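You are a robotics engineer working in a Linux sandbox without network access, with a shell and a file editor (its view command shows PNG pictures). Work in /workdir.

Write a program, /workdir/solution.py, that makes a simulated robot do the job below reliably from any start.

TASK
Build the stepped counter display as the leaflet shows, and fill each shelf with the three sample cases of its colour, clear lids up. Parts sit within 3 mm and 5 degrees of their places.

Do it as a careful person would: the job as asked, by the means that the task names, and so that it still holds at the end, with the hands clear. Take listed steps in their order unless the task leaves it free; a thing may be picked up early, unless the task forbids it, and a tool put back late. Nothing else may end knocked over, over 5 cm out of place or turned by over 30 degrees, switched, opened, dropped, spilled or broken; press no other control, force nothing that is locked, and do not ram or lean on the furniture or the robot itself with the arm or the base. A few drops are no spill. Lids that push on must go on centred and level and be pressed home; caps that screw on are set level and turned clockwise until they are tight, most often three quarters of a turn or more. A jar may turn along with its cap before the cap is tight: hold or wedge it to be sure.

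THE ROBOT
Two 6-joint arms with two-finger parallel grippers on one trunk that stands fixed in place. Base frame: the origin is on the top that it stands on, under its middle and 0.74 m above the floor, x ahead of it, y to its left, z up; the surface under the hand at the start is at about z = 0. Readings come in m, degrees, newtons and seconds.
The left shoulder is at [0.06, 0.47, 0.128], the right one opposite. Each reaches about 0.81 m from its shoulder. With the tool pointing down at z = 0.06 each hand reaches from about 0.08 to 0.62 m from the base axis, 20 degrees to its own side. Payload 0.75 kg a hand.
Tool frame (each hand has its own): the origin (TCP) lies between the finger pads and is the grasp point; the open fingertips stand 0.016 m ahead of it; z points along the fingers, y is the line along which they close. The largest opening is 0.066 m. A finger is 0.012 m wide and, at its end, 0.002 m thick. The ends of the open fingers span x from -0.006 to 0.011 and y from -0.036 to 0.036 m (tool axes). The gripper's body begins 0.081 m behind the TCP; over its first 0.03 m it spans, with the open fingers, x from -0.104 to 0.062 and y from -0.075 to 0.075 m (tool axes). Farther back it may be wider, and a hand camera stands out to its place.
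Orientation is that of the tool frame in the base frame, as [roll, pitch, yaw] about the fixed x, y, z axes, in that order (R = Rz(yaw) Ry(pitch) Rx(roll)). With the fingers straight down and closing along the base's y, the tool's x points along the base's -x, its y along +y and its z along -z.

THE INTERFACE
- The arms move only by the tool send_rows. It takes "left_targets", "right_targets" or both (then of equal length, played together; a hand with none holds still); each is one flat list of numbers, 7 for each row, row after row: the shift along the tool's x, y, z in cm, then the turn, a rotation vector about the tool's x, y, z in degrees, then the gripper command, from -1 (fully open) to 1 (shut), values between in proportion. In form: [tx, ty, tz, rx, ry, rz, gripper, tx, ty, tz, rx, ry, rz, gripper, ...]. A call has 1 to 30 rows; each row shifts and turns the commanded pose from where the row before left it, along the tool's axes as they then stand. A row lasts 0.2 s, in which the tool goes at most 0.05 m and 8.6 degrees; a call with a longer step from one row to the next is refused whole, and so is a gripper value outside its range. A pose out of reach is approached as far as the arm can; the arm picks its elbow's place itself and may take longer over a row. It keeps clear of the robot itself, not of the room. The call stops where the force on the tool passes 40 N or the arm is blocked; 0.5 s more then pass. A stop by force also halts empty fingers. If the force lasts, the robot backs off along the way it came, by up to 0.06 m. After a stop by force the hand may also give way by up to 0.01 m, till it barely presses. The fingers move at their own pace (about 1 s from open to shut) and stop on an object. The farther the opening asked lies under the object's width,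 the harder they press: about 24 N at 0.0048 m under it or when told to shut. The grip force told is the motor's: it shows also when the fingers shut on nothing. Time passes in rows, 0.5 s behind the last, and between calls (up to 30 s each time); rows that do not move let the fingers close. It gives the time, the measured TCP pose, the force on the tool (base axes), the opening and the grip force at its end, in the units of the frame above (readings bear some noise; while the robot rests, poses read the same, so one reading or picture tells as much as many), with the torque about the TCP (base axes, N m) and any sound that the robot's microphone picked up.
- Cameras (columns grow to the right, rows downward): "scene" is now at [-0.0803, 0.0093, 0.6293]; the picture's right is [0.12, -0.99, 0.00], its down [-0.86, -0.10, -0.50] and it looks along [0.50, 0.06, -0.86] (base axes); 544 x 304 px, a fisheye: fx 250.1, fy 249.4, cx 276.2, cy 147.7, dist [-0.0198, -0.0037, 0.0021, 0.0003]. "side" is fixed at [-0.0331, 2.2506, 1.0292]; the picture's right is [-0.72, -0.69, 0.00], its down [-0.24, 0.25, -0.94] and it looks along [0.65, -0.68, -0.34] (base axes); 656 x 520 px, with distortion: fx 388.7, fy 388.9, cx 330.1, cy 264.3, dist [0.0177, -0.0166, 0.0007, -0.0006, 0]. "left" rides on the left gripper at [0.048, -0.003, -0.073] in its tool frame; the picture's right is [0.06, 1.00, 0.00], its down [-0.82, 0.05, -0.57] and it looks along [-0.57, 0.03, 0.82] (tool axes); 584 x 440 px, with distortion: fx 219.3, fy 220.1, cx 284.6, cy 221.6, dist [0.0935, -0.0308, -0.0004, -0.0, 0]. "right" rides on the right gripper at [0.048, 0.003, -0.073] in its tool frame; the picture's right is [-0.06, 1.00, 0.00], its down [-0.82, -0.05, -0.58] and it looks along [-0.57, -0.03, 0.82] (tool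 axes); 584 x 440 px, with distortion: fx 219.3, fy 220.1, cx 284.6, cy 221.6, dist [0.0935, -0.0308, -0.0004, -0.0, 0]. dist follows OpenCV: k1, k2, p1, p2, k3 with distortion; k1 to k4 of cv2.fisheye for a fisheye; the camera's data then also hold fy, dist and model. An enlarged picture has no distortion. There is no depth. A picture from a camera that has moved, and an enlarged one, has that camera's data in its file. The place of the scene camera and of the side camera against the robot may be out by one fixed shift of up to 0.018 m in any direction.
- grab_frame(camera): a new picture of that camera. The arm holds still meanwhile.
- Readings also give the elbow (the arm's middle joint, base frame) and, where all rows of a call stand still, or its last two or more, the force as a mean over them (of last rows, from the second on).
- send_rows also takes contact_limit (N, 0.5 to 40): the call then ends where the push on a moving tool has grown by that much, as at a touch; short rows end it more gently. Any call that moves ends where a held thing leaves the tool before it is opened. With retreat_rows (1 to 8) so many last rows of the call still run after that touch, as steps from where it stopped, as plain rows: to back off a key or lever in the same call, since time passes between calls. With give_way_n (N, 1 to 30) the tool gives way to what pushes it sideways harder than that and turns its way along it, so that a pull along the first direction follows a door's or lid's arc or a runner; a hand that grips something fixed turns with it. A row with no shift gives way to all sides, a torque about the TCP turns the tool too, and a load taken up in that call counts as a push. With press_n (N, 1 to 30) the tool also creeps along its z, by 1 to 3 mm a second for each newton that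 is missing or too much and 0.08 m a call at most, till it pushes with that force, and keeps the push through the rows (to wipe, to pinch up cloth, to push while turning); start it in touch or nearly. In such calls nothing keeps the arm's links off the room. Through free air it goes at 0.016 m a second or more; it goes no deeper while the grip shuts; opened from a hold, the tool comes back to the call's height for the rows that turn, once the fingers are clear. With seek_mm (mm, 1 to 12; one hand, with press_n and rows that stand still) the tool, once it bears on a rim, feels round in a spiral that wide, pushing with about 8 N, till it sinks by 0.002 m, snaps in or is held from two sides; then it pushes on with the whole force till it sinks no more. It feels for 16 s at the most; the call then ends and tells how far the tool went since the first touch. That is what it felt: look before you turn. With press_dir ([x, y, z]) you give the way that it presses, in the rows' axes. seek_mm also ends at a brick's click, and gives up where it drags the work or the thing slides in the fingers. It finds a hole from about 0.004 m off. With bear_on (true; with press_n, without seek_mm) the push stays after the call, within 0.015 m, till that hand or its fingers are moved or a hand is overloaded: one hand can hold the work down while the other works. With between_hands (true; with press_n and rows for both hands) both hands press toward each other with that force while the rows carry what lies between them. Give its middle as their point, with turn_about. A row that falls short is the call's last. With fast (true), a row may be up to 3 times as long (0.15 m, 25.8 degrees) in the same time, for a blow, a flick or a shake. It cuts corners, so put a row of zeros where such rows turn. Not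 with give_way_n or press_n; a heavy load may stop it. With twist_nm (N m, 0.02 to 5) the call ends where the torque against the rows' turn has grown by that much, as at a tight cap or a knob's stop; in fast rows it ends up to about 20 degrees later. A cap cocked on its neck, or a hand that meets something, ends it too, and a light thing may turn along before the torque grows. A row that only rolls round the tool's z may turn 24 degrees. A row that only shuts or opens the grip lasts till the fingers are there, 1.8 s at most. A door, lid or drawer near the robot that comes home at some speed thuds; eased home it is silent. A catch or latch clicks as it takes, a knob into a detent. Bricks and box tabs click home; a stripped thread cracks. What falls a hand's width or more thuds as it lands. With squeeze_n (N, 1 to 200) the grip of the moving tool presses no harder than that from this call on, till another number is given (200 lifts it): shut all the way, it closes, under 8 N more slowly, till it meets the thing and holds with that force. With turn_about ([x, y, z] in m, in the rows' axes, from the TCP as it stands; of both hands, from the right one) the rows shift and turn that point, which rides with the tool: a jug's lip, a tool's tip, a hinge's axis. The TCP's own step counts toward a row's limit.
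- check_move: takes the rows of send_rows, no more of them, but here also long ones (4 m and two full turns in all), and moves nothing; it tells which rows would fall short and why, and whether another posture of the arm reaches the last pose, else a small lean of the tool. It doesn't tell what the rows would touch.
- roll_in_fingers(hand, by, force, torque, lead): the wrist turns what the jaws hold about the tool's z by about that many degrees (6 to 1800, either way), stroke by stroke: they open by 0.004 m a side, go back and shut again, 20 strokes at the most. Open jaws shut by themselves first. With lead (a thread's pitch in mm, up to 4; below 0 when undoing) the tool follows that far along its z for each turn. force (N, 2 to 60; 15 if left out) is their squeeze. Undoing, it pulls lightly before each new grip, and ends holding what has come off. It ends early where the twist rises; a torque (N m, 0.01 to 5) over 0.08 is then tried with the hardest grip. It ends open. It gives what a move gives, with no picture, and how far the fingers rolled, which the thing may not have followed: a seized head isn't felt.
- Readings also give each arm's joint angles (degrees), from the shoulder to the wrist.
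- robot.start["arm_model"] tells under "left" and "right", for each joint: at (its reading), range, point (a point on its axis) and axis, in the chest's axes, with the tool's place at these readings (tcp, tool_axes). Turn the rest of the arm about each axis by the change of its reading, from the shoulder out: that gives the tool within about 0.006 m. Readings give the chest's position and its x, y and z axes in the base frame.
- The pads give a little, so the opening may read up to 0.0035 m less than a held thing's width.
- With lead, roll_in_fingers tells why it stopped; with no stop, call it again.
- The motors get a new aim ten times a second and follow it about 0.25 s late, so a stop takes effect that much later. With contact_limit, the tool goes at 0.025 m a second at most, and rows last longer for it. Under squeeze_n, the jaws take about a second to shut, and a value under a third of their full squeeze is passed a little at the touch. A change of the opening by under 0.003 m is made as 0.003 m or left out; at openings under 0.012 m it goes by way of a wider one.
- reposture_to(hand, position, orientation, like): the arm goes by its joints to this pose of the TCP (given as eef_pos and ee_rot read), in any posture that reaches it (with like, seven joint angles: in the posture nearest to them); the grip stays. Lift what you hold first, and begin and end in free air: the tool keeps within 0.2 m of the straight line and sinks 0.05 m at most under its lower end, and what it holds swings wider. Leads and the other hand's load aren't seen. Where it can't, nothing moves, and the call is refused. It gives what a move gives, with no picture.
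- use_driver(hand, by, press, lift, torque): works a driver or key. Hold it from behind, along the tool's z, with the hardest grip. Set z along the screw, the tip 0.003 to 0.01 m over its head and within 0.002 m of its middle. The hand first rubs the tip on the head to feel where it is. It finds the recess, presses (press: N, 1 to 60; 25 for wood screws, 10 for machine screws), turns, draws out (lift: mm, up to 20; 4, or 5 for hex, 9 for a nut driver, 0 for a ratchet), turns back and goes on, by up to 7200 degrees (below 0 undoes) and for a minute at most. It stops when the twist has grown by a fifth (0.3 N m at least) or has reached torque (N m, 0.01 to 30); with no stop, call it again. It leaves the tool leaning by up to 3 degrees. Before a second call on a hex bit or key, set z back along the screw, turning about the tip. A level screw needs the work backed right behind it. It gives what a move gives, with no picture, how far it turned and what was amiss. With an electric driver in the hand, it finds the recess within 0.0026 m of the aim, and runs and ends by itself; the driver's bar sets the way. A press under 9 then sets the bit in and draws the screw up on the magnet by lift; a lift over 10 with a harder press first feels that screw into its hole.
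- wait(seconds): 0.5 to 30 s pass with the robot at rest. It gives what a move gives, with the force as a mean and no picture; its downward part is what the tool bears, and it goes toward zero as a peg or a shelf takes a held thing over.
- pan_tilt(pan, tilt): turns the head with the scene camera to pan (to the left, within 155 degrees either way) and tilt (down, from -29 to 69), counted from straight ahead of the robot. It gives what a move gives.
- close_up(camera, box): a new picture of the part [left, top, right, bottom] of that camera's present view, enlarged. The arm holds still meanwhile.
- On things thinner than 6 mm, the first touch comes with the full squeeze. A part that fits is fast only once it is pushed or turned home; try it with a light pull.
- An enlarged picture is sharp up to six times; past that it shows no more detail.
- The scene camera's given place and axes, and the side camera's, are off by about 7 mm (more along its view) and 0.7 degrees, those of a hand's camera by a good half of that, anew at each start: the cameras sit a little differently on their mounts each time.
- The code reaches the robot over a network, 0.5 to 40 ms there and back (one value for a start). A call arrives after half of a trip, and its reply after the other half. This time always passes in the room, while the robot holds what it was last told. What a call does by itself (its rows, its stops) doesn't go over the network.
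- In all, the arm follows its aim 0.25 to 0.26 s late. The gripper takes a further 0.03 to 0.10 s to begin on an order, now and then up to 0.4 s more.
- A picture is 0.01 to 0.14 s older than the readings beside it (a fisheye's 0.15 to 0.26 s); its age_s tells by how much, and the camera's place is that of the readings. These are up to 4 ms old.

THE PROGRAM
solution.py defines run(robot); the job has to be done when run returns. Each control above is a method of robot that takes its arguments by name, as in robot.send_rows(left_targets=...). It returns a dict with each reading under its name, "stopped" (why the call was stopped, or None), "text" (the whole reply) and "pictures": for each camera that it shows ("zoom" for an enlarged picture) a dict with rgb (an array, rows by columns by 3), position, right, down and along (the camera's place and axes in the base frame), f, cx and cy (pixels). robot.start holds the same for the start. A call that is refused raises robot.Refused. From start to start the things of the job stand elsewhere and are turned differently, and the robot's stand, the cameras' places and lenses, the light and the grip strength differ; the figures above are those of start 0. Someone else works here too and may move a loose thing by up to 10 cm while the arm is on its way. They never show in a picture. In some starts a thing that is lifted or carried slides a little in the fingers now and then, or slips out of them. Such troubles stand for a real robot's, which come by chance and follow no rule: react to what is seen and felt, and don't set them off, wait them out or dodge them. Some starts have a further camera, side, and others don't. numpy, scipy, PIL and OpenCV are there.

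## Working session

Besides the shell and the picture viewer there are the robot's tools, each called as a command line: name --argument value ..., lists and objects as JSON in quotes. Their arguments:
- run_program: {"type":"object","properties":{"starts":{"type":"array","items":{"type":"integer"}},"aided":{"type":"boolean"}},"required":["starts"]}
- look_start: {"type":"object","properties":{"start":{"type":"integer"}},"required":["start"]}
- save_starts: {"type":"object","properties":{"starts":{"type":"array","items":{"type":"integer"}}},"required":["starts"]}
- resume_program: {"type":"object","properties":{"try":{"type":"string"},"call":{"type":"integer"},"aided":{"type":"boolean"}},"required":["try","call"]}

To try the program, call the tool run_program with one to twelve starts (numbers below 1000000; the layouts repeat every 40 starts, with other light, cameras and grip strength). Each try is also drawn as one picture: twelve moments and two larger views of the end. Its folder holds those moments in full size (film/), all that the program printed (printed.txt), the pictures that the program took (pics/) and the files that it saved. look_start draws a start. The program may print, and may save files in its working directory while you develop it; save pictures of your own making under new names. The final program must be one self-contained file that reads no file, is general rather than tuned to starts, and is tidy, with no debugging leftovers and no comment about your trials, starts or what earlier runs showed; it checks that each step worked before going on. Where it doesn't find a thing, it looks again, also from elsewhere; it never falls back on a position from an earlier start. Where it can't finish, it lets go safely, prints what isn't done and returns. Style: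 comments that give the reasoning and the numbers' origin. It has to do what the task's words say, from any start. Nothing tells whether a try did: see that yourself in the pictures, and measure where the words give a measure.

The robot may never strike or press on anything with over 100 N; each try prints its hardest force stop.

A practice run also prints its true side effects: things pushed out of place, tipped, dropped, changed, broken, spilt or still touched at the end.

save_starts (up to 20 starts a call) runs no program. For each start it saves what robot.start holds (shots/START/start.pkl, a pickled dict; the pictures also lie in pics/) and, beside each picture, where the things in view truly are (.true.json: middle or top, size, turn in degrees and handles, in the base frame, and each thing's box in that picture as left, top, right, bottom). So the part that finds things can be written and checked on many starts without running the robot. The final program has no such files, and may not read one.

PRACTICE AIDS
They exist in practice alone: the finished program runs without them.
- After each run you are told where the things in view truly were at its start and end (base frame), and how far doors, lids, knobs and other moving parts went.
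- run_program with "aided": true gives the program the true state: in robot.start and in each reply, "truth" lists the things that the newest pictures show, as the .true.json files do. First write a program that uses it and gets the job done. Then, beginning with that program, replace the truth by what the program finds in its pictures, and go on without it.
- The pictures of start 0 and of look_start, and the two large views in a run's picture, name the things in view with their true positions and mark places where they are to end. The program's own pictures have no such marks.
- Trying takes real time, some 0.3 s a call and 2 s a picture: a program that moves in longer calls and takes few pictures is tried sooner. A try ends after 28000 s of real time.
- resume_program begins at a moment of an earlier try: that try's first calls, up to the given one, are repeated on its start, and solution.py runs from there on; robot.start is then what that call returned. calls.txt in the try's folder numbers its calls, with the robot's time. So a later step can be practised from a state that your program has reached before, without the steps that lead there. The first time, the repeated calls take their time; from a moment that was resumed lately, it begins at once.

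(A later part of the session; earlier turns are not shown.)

```bash
cd /workdir; cat src/h_work.py
```

```text
from g_plan import *


# ------------------------------------------------------------------ looking with the hands, taking and moving

DEPTHS = {'cheek': RIDGE - BOARD, 'shelf': 10, 'case': 6, 'header': 20 + TONGUE}  # mm from first touch to home


class Worker(Planner):
    def wake(self):
        for arm in self.arms:
            arm.reposture(shifted(arm.reading.T, UP * max(0.01, 0.24 - arm.reading.T[2, 3])))
            arm.follow([arm.parking])
        for arm in self.arms:
            self.find_fingers(arm)

    def travel(self, arm, goal):
        for mover, T in ((self.other(arm), self.other(arm).parking), (arm, goal)):
            if mover is arm or mover.at_work:
                way = self.route(mover, T)
                mover.bias.rest = 0
                mover.follow(way, step_mm=30)

    def park(self):
        for arm in self.arms:
            if arm.at_work:
                self.travel(arm, arm.parking)

    def tray_at(self, point):
        """The nearest tray; it serves as a landmark, for which the plinth can stand in."""
        return min(self.named('tray') or [self.plinth], key=lambda tray: norm(tray.T[:3, 3] - point))

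    def sight_in(self, arm, attempt):
        """A hand's first look is at the many parts on a tray, as its bias may be as much as 3 cm."""
        tray = self.tray_at(arm.parking[:3, 3])
        lookouts = self.lookouts(arm, tray.T[:3, 3]) or [arm.parking]
        self.travel(arm, lookouts[3 * attempt % len(lookouts)])
        self.look(arm, tray, True)

    def look(self, arm, target, first=False, site=None):
        """Measures the hand, and what it holds, against the target and the things round it.

        first: the hand has come a long way, so its bias is known only roughly. site: points to enlarge. On
        the display the scene camera enlarges them too: it sees them from the side, which the hand's cannot.
        """
        arm.note(self.robot.wait(seconds=0.5))
        blockers = self.blockers()
        held = [arm.held] if arm.held else []
        reach = target.shape.radius + (0.15 if first else 0.05)
        around = [thing for thing in self.things if (thing.colour or thing.name == 'tray') and not thing.rides_on(arm.hand)
                  and gap(thing.T, target.T)[0] * MM < reach + max(thing.shape.radius, 0.08)]
        own, others = [self.hand_view(arm)], []
        found = []  # DBG
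        if site is not None:
            if target.rides_on(self.plinth):
                others.append(self.scene_view(site, least=90))
                around = [thing for thing in around if thing.rides_on(self.plinth)]
            own.append(self.hand_view(arm, site))
        free = {thing: self.settle(thing) for thing in around}
        free[arm.hand] = arm.bias.doubt(arm.reading.T) if first else spread(2, 0.8)
        unsure = [thing for thing in around if thing.askew]
        sure = [thing for thing in around if not thing.askew]
        group = [target] + [thing for thing in sure if thing.rides_on(target) or target.name == 'tray']

        def hunt(node, doubt, *sights, good=0.0, wider=1.0):
            """Hunts for one pose; up to twice more, ever wider, while what is found is not good."""
            for _ in range(3):
                fit = Fit([(view, bodies) for views, bodies in sights for view in views], {node: doubt}, blockers).hunt()
                found.append(fit.results)  # DBG
                if fit.refine().quality() >= good:
                    return
                doubt = doubt * wider

        def fit_all():
            return Fit([(view, around + held) for view in own + others], free, blockers).refine()

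        if others:
            hunt(self.plinth, spread((4, 4, 0.2), (0.05, 0.05, 1.5)), (others, sure))
        if held:
            # A held thing can slide along the pads and turn between them, but no more.
            arm.pads.local = from_step(to_step(arm.pads.local) * (1, 0, 1, 0, 1, 0))
            free[arm.pads] = spread((3, 0.25, 3), (0.4, 4, 0.4))
            hunt(arm.pads, free[arm.pads], (own, held), good=CLEAR[arm.held.name] + 0.1, wider=(2, 1, 2, 1, 2, 1))
        hunt(arm.hand, free[arm.hand], (own[:1], sure), (others, held), good=0.5, wider=1.5)
        for thing in unsure:
            hunt(thing, free[thing], (own + others, [thing]))
        fit = fit_all()
        if fit.quality(*group) < CLEAR[target.name] + 0.05 and target.parent is None:
            hunt(target, spread((8, 8, 0.2), (0.05, 0.05, 6)), (own + others, group))
            fit = fit_all()
        log(f'look {arm.name} {target.name} q{fit.quality(*group):.2f} all{fit.quality():.2f}', found,
            f'held{fit.quality(arm.held):.2f}' if arm.held else '', 'by',
            show(inv(arm.bias.true(arm.reading.T)) @ arm.hand.T), show(arm.pads.local @ pose(-TIP)) if arm.held else '')
        self.last_fit = fit  # DBG
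        for bodies in [group] + [held] * len(held):
            if fit.quality(*bodies) < CLEAR[bodies[0].name]:
                raise Lost(bodies[0])
        arm.remember_bias()
        return fit

    def come_to(self, arm, thing, hold, opening):
        """Brings the open fingers round a thing."""
        def look(first):
            small = thing.name == 'case' or thing.askew
            self.look(arm, thing, first, carry(thing.T, 1.5 * thing.shape.corners) if small else None)

        arm.asked = opening
        # From low down the camera sees little of the plinth but one straight ridge, which leaves the pose open.
        self.travel(arm, self.hover_over(arm, thing.T @ hold, 100 if thing is self.plinth else 30))
        look(True)
        above = carry(thing.T, thing.shape.corners)[:, 2].max() - carry(thing.T @ hold, TIP)[2]
        near = shifted(thing.T @ hold, UP * (min(above, 0.012) + 0.012))
        arm.descend(near)
        arm.steer(near, 1.5, 1.0)
        look(False)
        arm.steer(shifted(thing.T @ hold, UP * 0.008), 1.0, 1.5, 3)
        arm.steer(thing.T @ hold, 1.0, 2.5, 3)
        if thing.name in ('shelf', 'plinth'):  # they are so low that each millimetre of the hold counts
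            self.lower(arm, thing.T @ hold, 2)
        log('at', thing.name, show(inv(thing.T @ hold) @ arm.hand.T))

    def take(self, arm, thing, hold, opening, width):
        self.tried.append(thing.T @ hold)
        self.come_to(arm, thing, hold, opening)
        if gap(arm.hand.T, thing.T @ hold)[0] > 5:
            raise Trouble(f'the fingers do not get round the {thing.name}')
        arm.grip(0)
        log('opening', arm.opening)
        # A finger that reaches down beside the plinth's board holds its edge, 5.5 mm outside the ridge.
        if not (arm.feels(width) or thing is self.plinth and arm.feels(width + 5.5)):
            arm.grip(opening)
            raise Trouble(f'the fingers missed the {thing.name}')

    def slide(self, thing, way):
        """Slides a thing along its way as far as one hold allows."""
        arm, hold, count = self.best_stroke(thing, way)
        if not count:
            raise Trouble(f'no hand can slide the {thing.name}')
        log('stroke', arm.name, show(hold), count, len(way) - 1)
        width, (opening,), _ = SLIDES[thing.name]
        self.take(arm, thing, hold, opening, width)
        lead = np.zeros(6)
        try:
            for first in range(1, count + 1, 2):
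                hands = [T @ hold for T in way[first:count + 1][:2]]
                arm.follow(hands, lead, step_mm=8)
                # The soft joints trail under the friction; the next move leads by as much.
                lead = (lead + 0.7 * (arm.joints_for(hands[-1]) - arm.motors.joints(arm.reading.T))).clip(-4, 4)
                log('  drag', show(inv(hands[-1]) @ arm.hand.T), lead.round(1), arm.opening)
        finally:
            arm.relax()
            thing.local = arm.hand.T @ inv(hold)
            thing.local = self.levelled(thing)
            arm.grip(opening)
            arm.rise(30)
        self.park()
        self.views = []
        if not self.refind(thing, 0.02):
            raise Lost(thing)

    def fetch(self, arm, thing, hold, opening):
        self.take(arm, thing, hold, opening, GRIPS[thing.name][0])
        # The pads have centred the thing and set it square to them; along them it stays as it stood.
        seen = to_step(inv(thing.T @ hold) @ arm.hand.T) * (1, 0, 1, 0, 1, 0)
        arm.origin, arm.pads.local = (thing.T, thing.parent), pose(TIP)
        thing.put(arm.hand.T @ inv(hold @ from_step(seen)), arm.pads)
        arm.held = thing
        arm.rise(35)
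        log('lifted', arm.opening, show(thing.T))

    def lower(self, arm, aim, depth):
        """Lowers the held part, or the empty hand, till it is at the aim or rests on something, which it can from depth on."""
        part, stalled = arm.held or arm.hand, 0
        height = (part.T[2, 3] - aim[2, 3]) / MM
        track = []  # DBG
        # The shoulder sticks and slips: the hand may stand still for 4 mm of command, after a rise for 18. On a
        # part that rests, 7 mm push with 3 N.
        while stalled < 7 and height > 0.8:
            miss = (aim[:3, 3] - part.T[:3, 3]) * (1, 1, 0) / MM
            arm.push(0.7 * unit(miss) * max(norm(miss) - 0.3, 0) * (stalled < 4) - 2 * UP)
            sunk = height - (part.T[2, 3] - aim[2, 3]) / MM
            height -= sunk
            stalled = max(0, stalled + (1.8 if height < depth + 2 else 0.5) - sunk)
            track.append(show(inv(aim) @ part.T)[:3])  # DBG
        log('  lower', *track[-7:])

    def insert(self, arm, base, seat):
        """Sets the held part on its seat, given in the frame of the base."""
        part, depth = arm.held, DEPTHS[arm.held.name]
        # A shelf's seat is 2 mm from the riser behind it, so it keeps off till it is lower than the riser's top.
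        aside = 5 * (part.name == 'shelf')
        # A cheek is only 0.8 mm shorter than its groove. Its tall end dips in first, well inside, and is drawn
        # against the groove's end; that brings the other end over its place.
        tilt, inside, dip = (-3, 3.5, 4.5) if part.name == 'cheek' else (0, 0, 0)

        def aim(height=0, along=0, tilt=0):
            return shifted(base.T @ seat @ pose((along * MM, 0, 0), rot('y', tilt)), UP * height * MM)

        def hand_for(T):
            return T @ inv(part.T) @ arm.hand.T

        def look(first=False):
            self.look(arm, base, first, np.r_[carry(aim(), part.shape.corners), carry(part.T, part.shape.corners)])
            log('  seen', show(inv(aim()) @ part.T))

        def entry(height):
            return shifted(aim(depth + dip + height, inside, tilt), base.T[:3, 0] * aside * MM * (height > 6))

        self.travel(arm, self.hover_over(arm, hand_for(shifted(entry(9), -UP * (depth + 9) * MM))))
        look(True)
        for _ in range(10):
            if self.ease(arm, hand_for(aim()), GRIPS[part.name][0], []) < -0.3:
                raise BadHold(f'the {part.name} has turned too far in the fingers')
            arm.descend(hand_for(entry(9)))
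            arm.steer(entry(9), 1.5, 0.5, 4, body=part)
            look()
            arm.steer(entry(6), 0.5, 0.6, 4, body=part, upright=0.15)
            if tilt:
                self.lower(arm, aim(6, inside, tilt), depth + dip - 6)
                arm.push(-aim()[:3, 0] * (inside + 3), 2)
                corner = aim() @ pose((-86 * MM, 0, 0))
                arm.line(corner @ pose(turn=rot('y', -tilt)) @ inv(corner) @ arm.command, 1.5)
                log('  hooked', show(inv(aim()) @ part.T))
            self.lower(arm, aim(0, tilt / 3), depth)
            look()
            height = (carry(part.T, part.shape.corners) - carry(aim(), part.shape.corners))[:, 2] / MM
            if height.max() < min(depth - 3, 7):
                return
            arm.rise(max(depth + dip + 12 - height.min(), 10))
            if height.min() > depth + dip + 8:
                raise BadHold(f'something lies under the {part.name}')
        raise BadHold(f'the {part.name} does not go in')

    def let_go(self, arm, T, base):
        """Leaves the held part, which should come to rest at T, on the base (None: on the table or a tray)."""
        part = arm.held
        arm.relax()
        arm.grip(GRIPS[part.name][1][-1])
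        part.put(T, base)
        part.seat = arm.held = None
        arm.rise(25)

    def put_back(self, arm):
        """Sets the held part down where it was taken: by sight if that works, else by feel."""
        part, (T, base) = arm.held, arm.origin
        landmark = base or self.tray_at(T[:3, 3])
        try:
            self.insert(arm, landmark, inv(landmark.T) @ T)
        except (Lost, BadHold):
            self.travel(arm, self.hover_over(arm, T @ inv(part.T) @ arm.hand.T))
            arm.steer(shifted(T, UP * 0.03), 0.7, 0.7, body=part)
            self.lower(arm, T, 25)
        self.let_go(arm, T, base)

    def inspect(self, arm, part, base, seat, first=False):
        """Looks closely at a part on the display; if it sits on its seat, that is noted."""
        self.look(arm, part, first, carry(part.T, part.shape.corners))
        seat = min((seat @ turn for turn in part.shape.alike), key=lambda T: gap(base.T @ T, part.T)[1])
        miss = (carry(inv(base.T @ seat) @ part.T, part.shape.middle) - part.shape.middle) / MM
        turn = gap(base.T @ seat, part.T)[1]
        log('PLACED', part.name, part.colour, miss.round(1), round(turn, 1))
        # A part is either in its recess, with a millimetre's play, or on the rim, 6 mm or more higher. It cannot be
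        # lower than its seat; a fit that says so has slipped.
        if norm(miss[:2]) < 10:
            part.put(shifted(part.T, UP * max(-miss[2], 0) * MM), base)
        if norm(miss[:2]) < 3.5 and miss[2] < 2.3 and turn < 3.5:
            part.seat = part.local = seat
        return part.seat is not None
```

```bash
cd /workdir; cat src/i_build.py; cat dev/slips.py; cat dev/build.py
```

```text
from h_work import *


# ------------------------------------------------------------------ the job

class Builder(Worker):
    def __init__(self, robot):
        super().__init__(robot)
        self.easel_start, self.stand = None, None
        self.troubles = 0  # since a part was last fitted
        self.carrying = None  # the base and the seat for the part that a hand holds

    def places(self):
        """The places that are still empty, in the leaflet's order: kind of part, what it sits on, and where."""
        wanted = [('cheek', 'wood', self.plinth, (0, y, BOARD)) for y in (-CHEEK_Y, CHEEK_Y)]
        wanted += [('shelf', colour, self.plinth, (x, 0, BOARD + tread)) for colour, (x, tread) in STEPS.items()]
        for colour in STEPS:
            shelf = next(iter(self.named('shelf', colour)), None)
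            wanted += [('case', colour, shelf, (0, y, POCKET_FLOOR)) for y in POCKETS]
        wanted += [('header', 'blue', self.plinth, (FORK_X, 0, BOARD + FORK_FLOOR - TONGUE))]
        return [(name, colour, base, pose(np.array(at) * MM)) for name, colour, base, at in wanted
                if not any(part.parent is base and part.seat is not None and norm(part.seat[:3, 3] / MM - at) < 1
                           for part in self.named(name, colour))]

    def make_room(self):
        """Where the leaflet leaves the arms too little room, it is pushed back by 35 mm, well within 5 cm."""
        for easel in self.named('easel'):
            if self.easel_start is None:
                if min(self.best_stand(for_cheeks)[0] for for_cheeks in (True, False)) > 0.1:
                    return
                self.easel_start = easel.T
            for _ in range(3):
                left = 35 - gap(self.easel_start, easel.T)[0]
                log('easel', show(inv(self.easel_start) @ easel.T))
                if left < 7:
                    return
                arm, before, after = self.best_push(easel, min(left, 22))
                if arm is None:
                    return
                arm.asked = 0
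                self.travel(arm, self.hover_over(arm, before, 60))
                arm.steer(shifted(before, UP * 0.02), 2, 2)
                arm.steer(before, 2, 2, 3)
                arm.follow([after], step_mm=4)
                arm.steer(after, 2, 3, 3)
                log('pushed', show(inv(after) @ arm.hand.T))
                arm.follow([before, shifted(before, UP * 0.04)], step_mm=10)
                easel.local = shifted(easel.T, -easel.T[:3, 0] * min(left, 22) * MM)
                self.park()
                self.views = []
                if not self.refind(easel, 0.025):
                    raise Lost(easel)

    def stand_plinth(self, for_cheeks):
        """Slides and turns the plinth to where both arms can work on it."""
        plinth = self.plinth
        merit, goal = self.best_stand(for_cheeks)
        bare = len(self.family(plinth)) == 1
        turn = self.plinth_turn(goal, 180 if bare else 360)
        log('stand', round(merit, 2), show(goal), turn)
        for _ in range(6):
            now = flat(*plinth.T[:3, 3], yaw_of(goal) - turn)
            if abs(turn) < 12 and self.stand_merit(now, for_cheeks) > min(merit - 0.08, 0.45) or max(gap(now, goal)) < 3:
                break
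            way = self.plinth_way(goal, turn)
            if not self.best_stroke(plinth, way)[2]:
                break
            self.slide(plinth, way)
            rest = turn - wrap(yaw_of(plinth.T) - yaw_of(way[0]) - turn / 2) - turn / 2
            turn = rest + wrap(yaw_of(goal) - yaw_of(plinth.T) - rest, 180 if bare else 360)
            log('  now', show(plinth.T), turn)
        if bare:
            plinth.local = min((plinth.T @ half for half in plinth.shape.alike), key=lambda T: gap(T, goal)[1])
        self.stand = for_cheeks

    def pull_near(self, shelf):
        """Slides a far shelf sideways toward the robot, by 72 mm at most; tells whether there was room and reach for it."""
        toward = -shelf.T[:3, 0] * np.sign(shelf.T[0, 0])
        others = [thing for thing in self.parts(shelf) if thing.name != 'tray']
        way = [shelf.T]
        while len(way) < 7 and norm(self.right.chain.shoulder - way[-1][:3, 3]) > 0.53:
            ghost = Body('shelf', shelf.shape, shifted(way[-1], toward * 0.012))
            if clearance([ghost], others, 0.02) < 0.018:
                break
            way.append(ghost.T)
        if self.best_stroke(shelf, way)[2] < 2:
            return False
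        self.slide(shelf, way)
        return True

    def look_out(self, point, distances, attempt):
        """Takes a free hand to where its camera sees the point, from another side at each attempt; gives its arm."""
        for arm in sorted(self.arms, key=lambda arm: norm(arm.chain.shoulder - point)):
            lookouts = [] if arm.held else self.lookouts(arm, point, distances)
            if lookouts:
                self.travel(arm, lookouts[5 * attempt % len(lookouts)])
                return arm

    def second_look(self, part, base, seat):
        """Inspects a doubted part once more; tells whether it sits on its seat after all."""
        arm = self.look_out(part.T[:3, 3], (0.07, 0.1, 0.15), self.troubles)
        return arm and self.inspect(arm, part, base, seat, True)

    def locate(self, last):
        """Looks closely for a missing part, as it may lie tilted or on the display: where its colour shows, and where it was."""
        def around(T, by):
            return np.concatenate([carry(T, last.shape.corners) + shift for shift in product((-by, by), (-by, by), (0,))])

        last.local = self.resting(last)
        part = Body(last.name, last.shape, last.T, colour=last.colour)
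        if self.missing(part):
            self.sight_fallen(part, self.scene_view(around(last.T, 0.09)))
            log('sighted', show(inv(last.T) @ part.T), show(part.T))
        if part.name == 'shelf':  # its patch cannot be mistaken, and the hands have to keep off it
            last.local = part.T
        for attempt, rest in enumerate((part.T, last.T, part.T), self.troubles - 1):
            arm = self.missing(part) and self.look_out(carry(rest, part.shape.middle), (0.11, 0.15, 0.19), attempt)
            if not arm:
                break
            under = min([self.plinth, self.tray_at(rest[:3, 3])], key=lambda thing: gap(thing.T, rest)[0] * MM - thing.shape.radius)
            with suppress(Lost):
                self.look(arm, under, True)
                views = [self.hand_view(arm, around(rest, 0.04)), self.scene_view(around(rest, 0.04))]
                quality = self.match_fallen(part, rest, views)
                log('fallen', part.name, round(quality, 2), show(inv(rest) @ part.T), show(part.T))
                if quality > CLEAR[part.name] + 0.05:
                    part.put(part.T, under if max(gap(part.T, self.levelled(part))) > 2 else None)
                    self.things.append(part)
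        self.park()

    def pick(self, name, colour, seat):
        """Of the loose parts of this kind and the two arms, the pair that does best: arm, part and way."""
        parts = [part for part in self.named(name, colour) if part.seat is None]
        if not parts:
            self.search(name, colour)
            parts = [part for part in self.named(name, colour) if part.seat is None]
        # What lies askew on the display is in the way of the others.
        parts = [part for part in parts if part.askew] or parts
        options = []
        for part in parts:
            for arm in sorted(self.arms, key=lambda arm: norm(arm.chain.shoulder - part.T[:3, 3])):
                options.append((arm, part, self.choose(arm, part, seat)))
                if options[-1][2][0] > 0.15:
                    break
        return max(options, key=lambda option: option[2][0])

    def fill(self, name, colour, base, seat):
        """Does one step toward filling this place."""
        arm = next((arm for arm in self.arms if arm.held), None)
        if arm is None:
            arm, part, (merit, hold, opening, T) = self.pick(name, colour, base.T @ seat)
            log('FILL', name, colour, show(seat)[:3], arm.name, round(merit, 2), show(part.T), hold is not None and show(hold))
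            # The far shelf is at the end of the arm's reach, where it steers poorly.
            if name == 'shelf' and not part.askew and (not merit or arm.chain.joints(part.T @ hold)[2] < 38):
                if self.pull_near(part):
                    return
            if part.askew and self.second_look(part, base, seat):
                return
            if not merit:
                self.stand = None
                raise Trouble(f'no hand can bring the {colour} {name} to its place')
            self.carrying = base, inv(base.T) @ T
            self.fetch(arm, part, hold, opening)
        part, (base, seat) = arm.held, self.carrying
        self.insert(arm, base, seat)
        self.let_go(arm, base.T @ seat, base)
        self.inspect(arm, part, base, seat)

    def search(self, name, colour):
        """Looks for a missing part with the scene camera, then with the hands' cameras from above."""
        count = len(self.named(name, colour)) + 1
        if not self.troubles:  # after a trouble it has just looked
            self.park()
            self.survey()
        for x, y in product((0.4, 0.55, 0.27), (0, 0.3, -0.3)):
            arm = len(self.named(name, colour)) < count and self.look_out((x, y, 0), (0.15, 0.19), self.troubles)
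            if arm:
                arm.note(self.robot.wait(seconds=0.5))
                self.views = [self.hand_view(arm)]
                self.find_new(name, colour, count, self.views[0])
        if len(self.named(name, colour)) < count:
            raise Trouble(f'the {colour} {name} is nowhere to be seen')

    def step(self):
        """Does the next piece of the job; tells whether there was one."""
        for arm in self.arms:
            if not arm.bias.looks:
                self.sight_in(arm, self.troubles)
        if not self.places():
            self.park()
            self.survey()
        if not self.places():
            return False
        name, colour, base, seat = self.places()[0]
        # The plinth is not slid while a part is in a hand or may lie loose on it.
        busy = any(arm.held for arm in self.arms) or self.strays() or self.stand is not None and any(t.askew for t in self.things)
        if name in ('cheek', 'shelf') and self.stand != (name == 'cheek') and not busy:
            self.park()
            self.survey()
            self.make_room()
            self.stand_plinth(name == 'cheek')
        else:
            self.fill(name, colour, base, seat)
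        return True

    def lose(self, part):
        self.forget(part)
        if part.parent:
            self.fallen = part
        part.put(part.T)

    def clear_hands(self, put_back):
        """Takes both hands away from the work. A part that is still held stays so, or is put back."""
        for arm in self.arms:
            arm.note(self.robot.wait(seconds=0.5))
            if arm.held and not arm.feels(GRIPS[arm.held.name][0]):
                self.lose(arm.held)
                arm.held = None
            if not arm.held and arm.asked < arm.opening - 2:
                arm.grip(min(arm.opening + 10, OPEN))
            if arm.at_work:
                arm.rise(40)
            if arm.held and put_back:
                self.put_back(arm)
        self.park()
        for arm in self.arms:
            if not arm.held:
                arm.grip(OPEN)

    def recover(self, trouble):
        """Gets the hands clear and finds out how things lie now."""
        lost = trouble.thing if isinstance(trouble, Lost) else None
        gone = lost and lost.name in GRIPPED and lost.seat is None and not any(arm.held is lost for arm in self.arms)
        if gone:
            self.lose(lost)
        self.clear_hands(isinstance(trouble, BadHold) or self.troubles > 3)
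        self.verify()
        # The search from afar takes all parts to stand level on the table or a tray. So it comes second for one
        # that has fallen, and is not believed where it finds a part just where the hand saw none.
        if self.fallen:
            self.locate(self.fallen)
        self.find_parts()
        if gone and lost is not self.fallen:
            for twin in self.named(lost.name, lost.colour):
                if twin.parent is None and gap(twin.T, lost.T)[0] < 8:
                    self.forget(twin)
            self.locate(lost)
        self.check_display()

    def build(self):
        self.wake()
        self.first_survey()
        trouble, fewest = None, len(self.places())
        while self.troubles < 10:
            self.checkpoint()  # DBG
            try:
                if trouble:
                    self.recover(trouble)
                    trouble = None
                if not self.step():
                    return
            except (Trouble, ValueError) as new:  # ValueError: a fit that has broken down
                log('TROUBLE', new)
                print('Trying again:', new)
                trouble, self.troubles = new, self.troubles + 1
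            if len(self.places()) < fewest:
                self.troubles, self.tried, fewest = 0, [], len(self.places())
        raise trouble

    def checkpoint(self):
        pass

    def finish(self):
        """Sets down what a hand still holds and gets both clear; tells what is not done."""
        for _ in range(3):
            try:
                self.clear_hands(True)
                break
            except Exception as trouble:
                print('While letting go:', trouble)
        if not self.named('plinth'):
            return ['everything']
        return [f'{colour} {name}' for name, colour, _, _ in self.places()]


def run(robot):
    builder = Builder(robot)
    try:
        builder.build()
    except Exception as trouble:  # whatever it is, the hands still have to let go
        print('Giving up:', trouble)
    undone = builder.finish()
    print('Not in place: ' + ', '.join(undone) if undone else 'The display is built and filled.')
# forced slips on the way: the fingers open a little in mid-travel
import sys; sys.path.insert(0,'/workdir/dev')
from harness import *
import i_build,collections
from i_build import *
watch(Builder)
C=dict(count=dict(shelf=2),span=(0.15,1.0),seed=0,stop=None)
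def keep(name):
    f=getattr(Builder,name)
    def g(s,*a):
        n=s.robot.n; open(f'{name[:5]}{n}.pkl','wb').write(dumps(s,*a)); s.last_fit=None
        q=f(s,*a); log('  pkl',name[:5],n)
        if s.last_fit: cv2.imwrite(f'{name[:5]}{n}.jpg',picture(s.last_fit,f'{n} {q or 0:.2f}'))
        s.last_fit=None; return q
    setattr(Builder,name,g)
keep('match_fallen'); keep('sight_fallen')
done=collections.Counter(); trav=Builder.travel; ins=Builder.insert; armed=[None]; call=Proxy.__getattr__; R=[None]
def insert(s,arm,base,seat):
    k=len(s.places()); R[0]=R[0] or np.random.default_rng([C['seed'],int(abs(s.robot.start['left_eef_pos'][0])*1e4)])
    if base.rides_on(s.plinth) and done[k]<C['count'].get(arm.held.name,0) and gap(arm.held.T,base.T@seat)[0]>120:
        done[k]+=1; armed[0]=arm
    try: return ins(s,arm,base,seat)
    finally: armed[0]=None
Builder.insert=insert
def ga(p,name):
    f=call(p,name)
    def g(**k):
        arm=armed[0]
        if name!='send_rows' or not arm or arm.name+'_targets' not in k: return f(**k)
        armed[0]=None; key=arm.name+'_targets'; rows=np.reshape(k[key],(-1,7)); way=np.cumsum(norm(rows[:,:3]))
        at=int(np.searchsorted(way,way[-1]*R[0].uniform(*C['span']))); log('SLIP',arm.held.name,at,len(rows))
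        rows=np.r_[rows,[[0]*6+[1]]*4][:at+2]; rows[at:,6]=1-2*(GRIPS[arm.held.name][0]+8)/66
        f(**{key:rows[-30:].ravel().tolist()} ) if len(rows)<=30 else (f(**{key:rows[:-30].ravel().tolist()}),f(**{key:rows[-30:].ravel().tolist()}))
        r=dict(f(**{key:[0]*6+[1]})); r['stopped']='forced: the held thing left the tool'; return r
    return g
Proxy.__getattr__=ga
step=Builder.step
def st(s):
    if C['stop'] and s.places() and s.places()[0][0] in C['stop']: return False
    return step(s)
Builder.step=st
# concatenates src into one file without the debugging; python3 build.py [out]
import ast,glob,re,sys
HEAD=open('/workdir/src/head.txt').read()
parts=[]
for f in sorted(glob.glob('/workdir/src/[a-z]_*.py')):
    s=open(f).read(); lines=s.split('\n'); drop=set()
    for n in ast.walk(ast.parse(s)):
        if isinstance(n,ast.Expr) and isinstance(n.value,ast.Call) and getattr(n.value.func,'id','')=='log' \
           or isinstance(n,ast.FunctionDef) and n.name in('log','show','checkpoint') \
           or isinstance(n,ast.ImportFrom) and re.match(r'[a-z]_',n.module):
            drop|=set(range(n.lineno-1,n.end_lineno+(isinstance(n,ast.FunctionDef) and n.col_offset>0)))
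    parts.append('\n'.join(l for i,l in enumerate(lines) if i not in drop and not l.endswith('# DBG')).strip('\n'))
text=HEAD+'\n\n\n'.join(parts)+'\n'
text=re.sub(r'\n{4,}','\n\n\n',text)
out=sys.argv[1] if sys.argv[1:] else '/workdir/solution.py'
open(out,'w').write(text)
tree=ast.parse(text)
# unused locals, names and attributes; long lines
for fn in ast.walk(tree):
    if isinstance(fn,ast.FunctionDef):
        st={n.id for n in ast.walk(fn) if isinstance(n,ast.Name) and isinstance(n.ctx,ast.Store)}|{a.arg for a in fn.args.args}
        ld={n.id for n in ast.walk(fn) if isinstance(n,ast.Name) and isinstance(n.ctx,ast.Load)}
        if st-ld-{'_','self'}: print('unused in',fn.name,st-ld-{'_','self'})
names={n.id for n in ast.walk(tree) if isinstance(n,ast.Name) and isinstance(n.ctx,ast.Load)}|{n.attr for n in ast.walk(tree) if isinstance(n,ast.Attribute) and isinstance(n.ctx,ast.Load)}
defs={n.name for n in ast.walk(tree) if isinstance(n,(ast.FunctionDef,ast.ClassDef))}|{n.attr for n in ast.walk(tree) if isinstance(n,ast.Attribute) and isinstance(n.ctx,ast.Store)}|{t.id for n in tree.body if isinstance(n,ast.Assign) for x in n.targets for t in ast.walk(x) if isinstance(t,ast.Name)}|{a.asname or a.name for n in tree.body if isinstance(n,(ast.Import,ast.ImportFrom)) for a in n.names}
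print('never read:',sorted(d for d in defs-names if not d.startswith('__')))
import builtins
bound=defs|{n.id for n in ast.walk(tree) if isinstance(n,ast.Name) and isinstance(n.ctx,ast.Store)}|{n.arg for n in ast.walk(tree) if isinstance(n,ast.arg)}|{n.name for n in ast.walk(tree) if isinstance(n,ast.ExceptHandler)}|set(dir(builtins))
print('undefined:',{n.id for n in ast.walk(tree) if isinstance(n,ast.Name)}-bound)
print(text.count('\n'),'lines; longer than 130:',[i+1 for i,l in enumerate(text.split('\n')) if len(l)>130])
```

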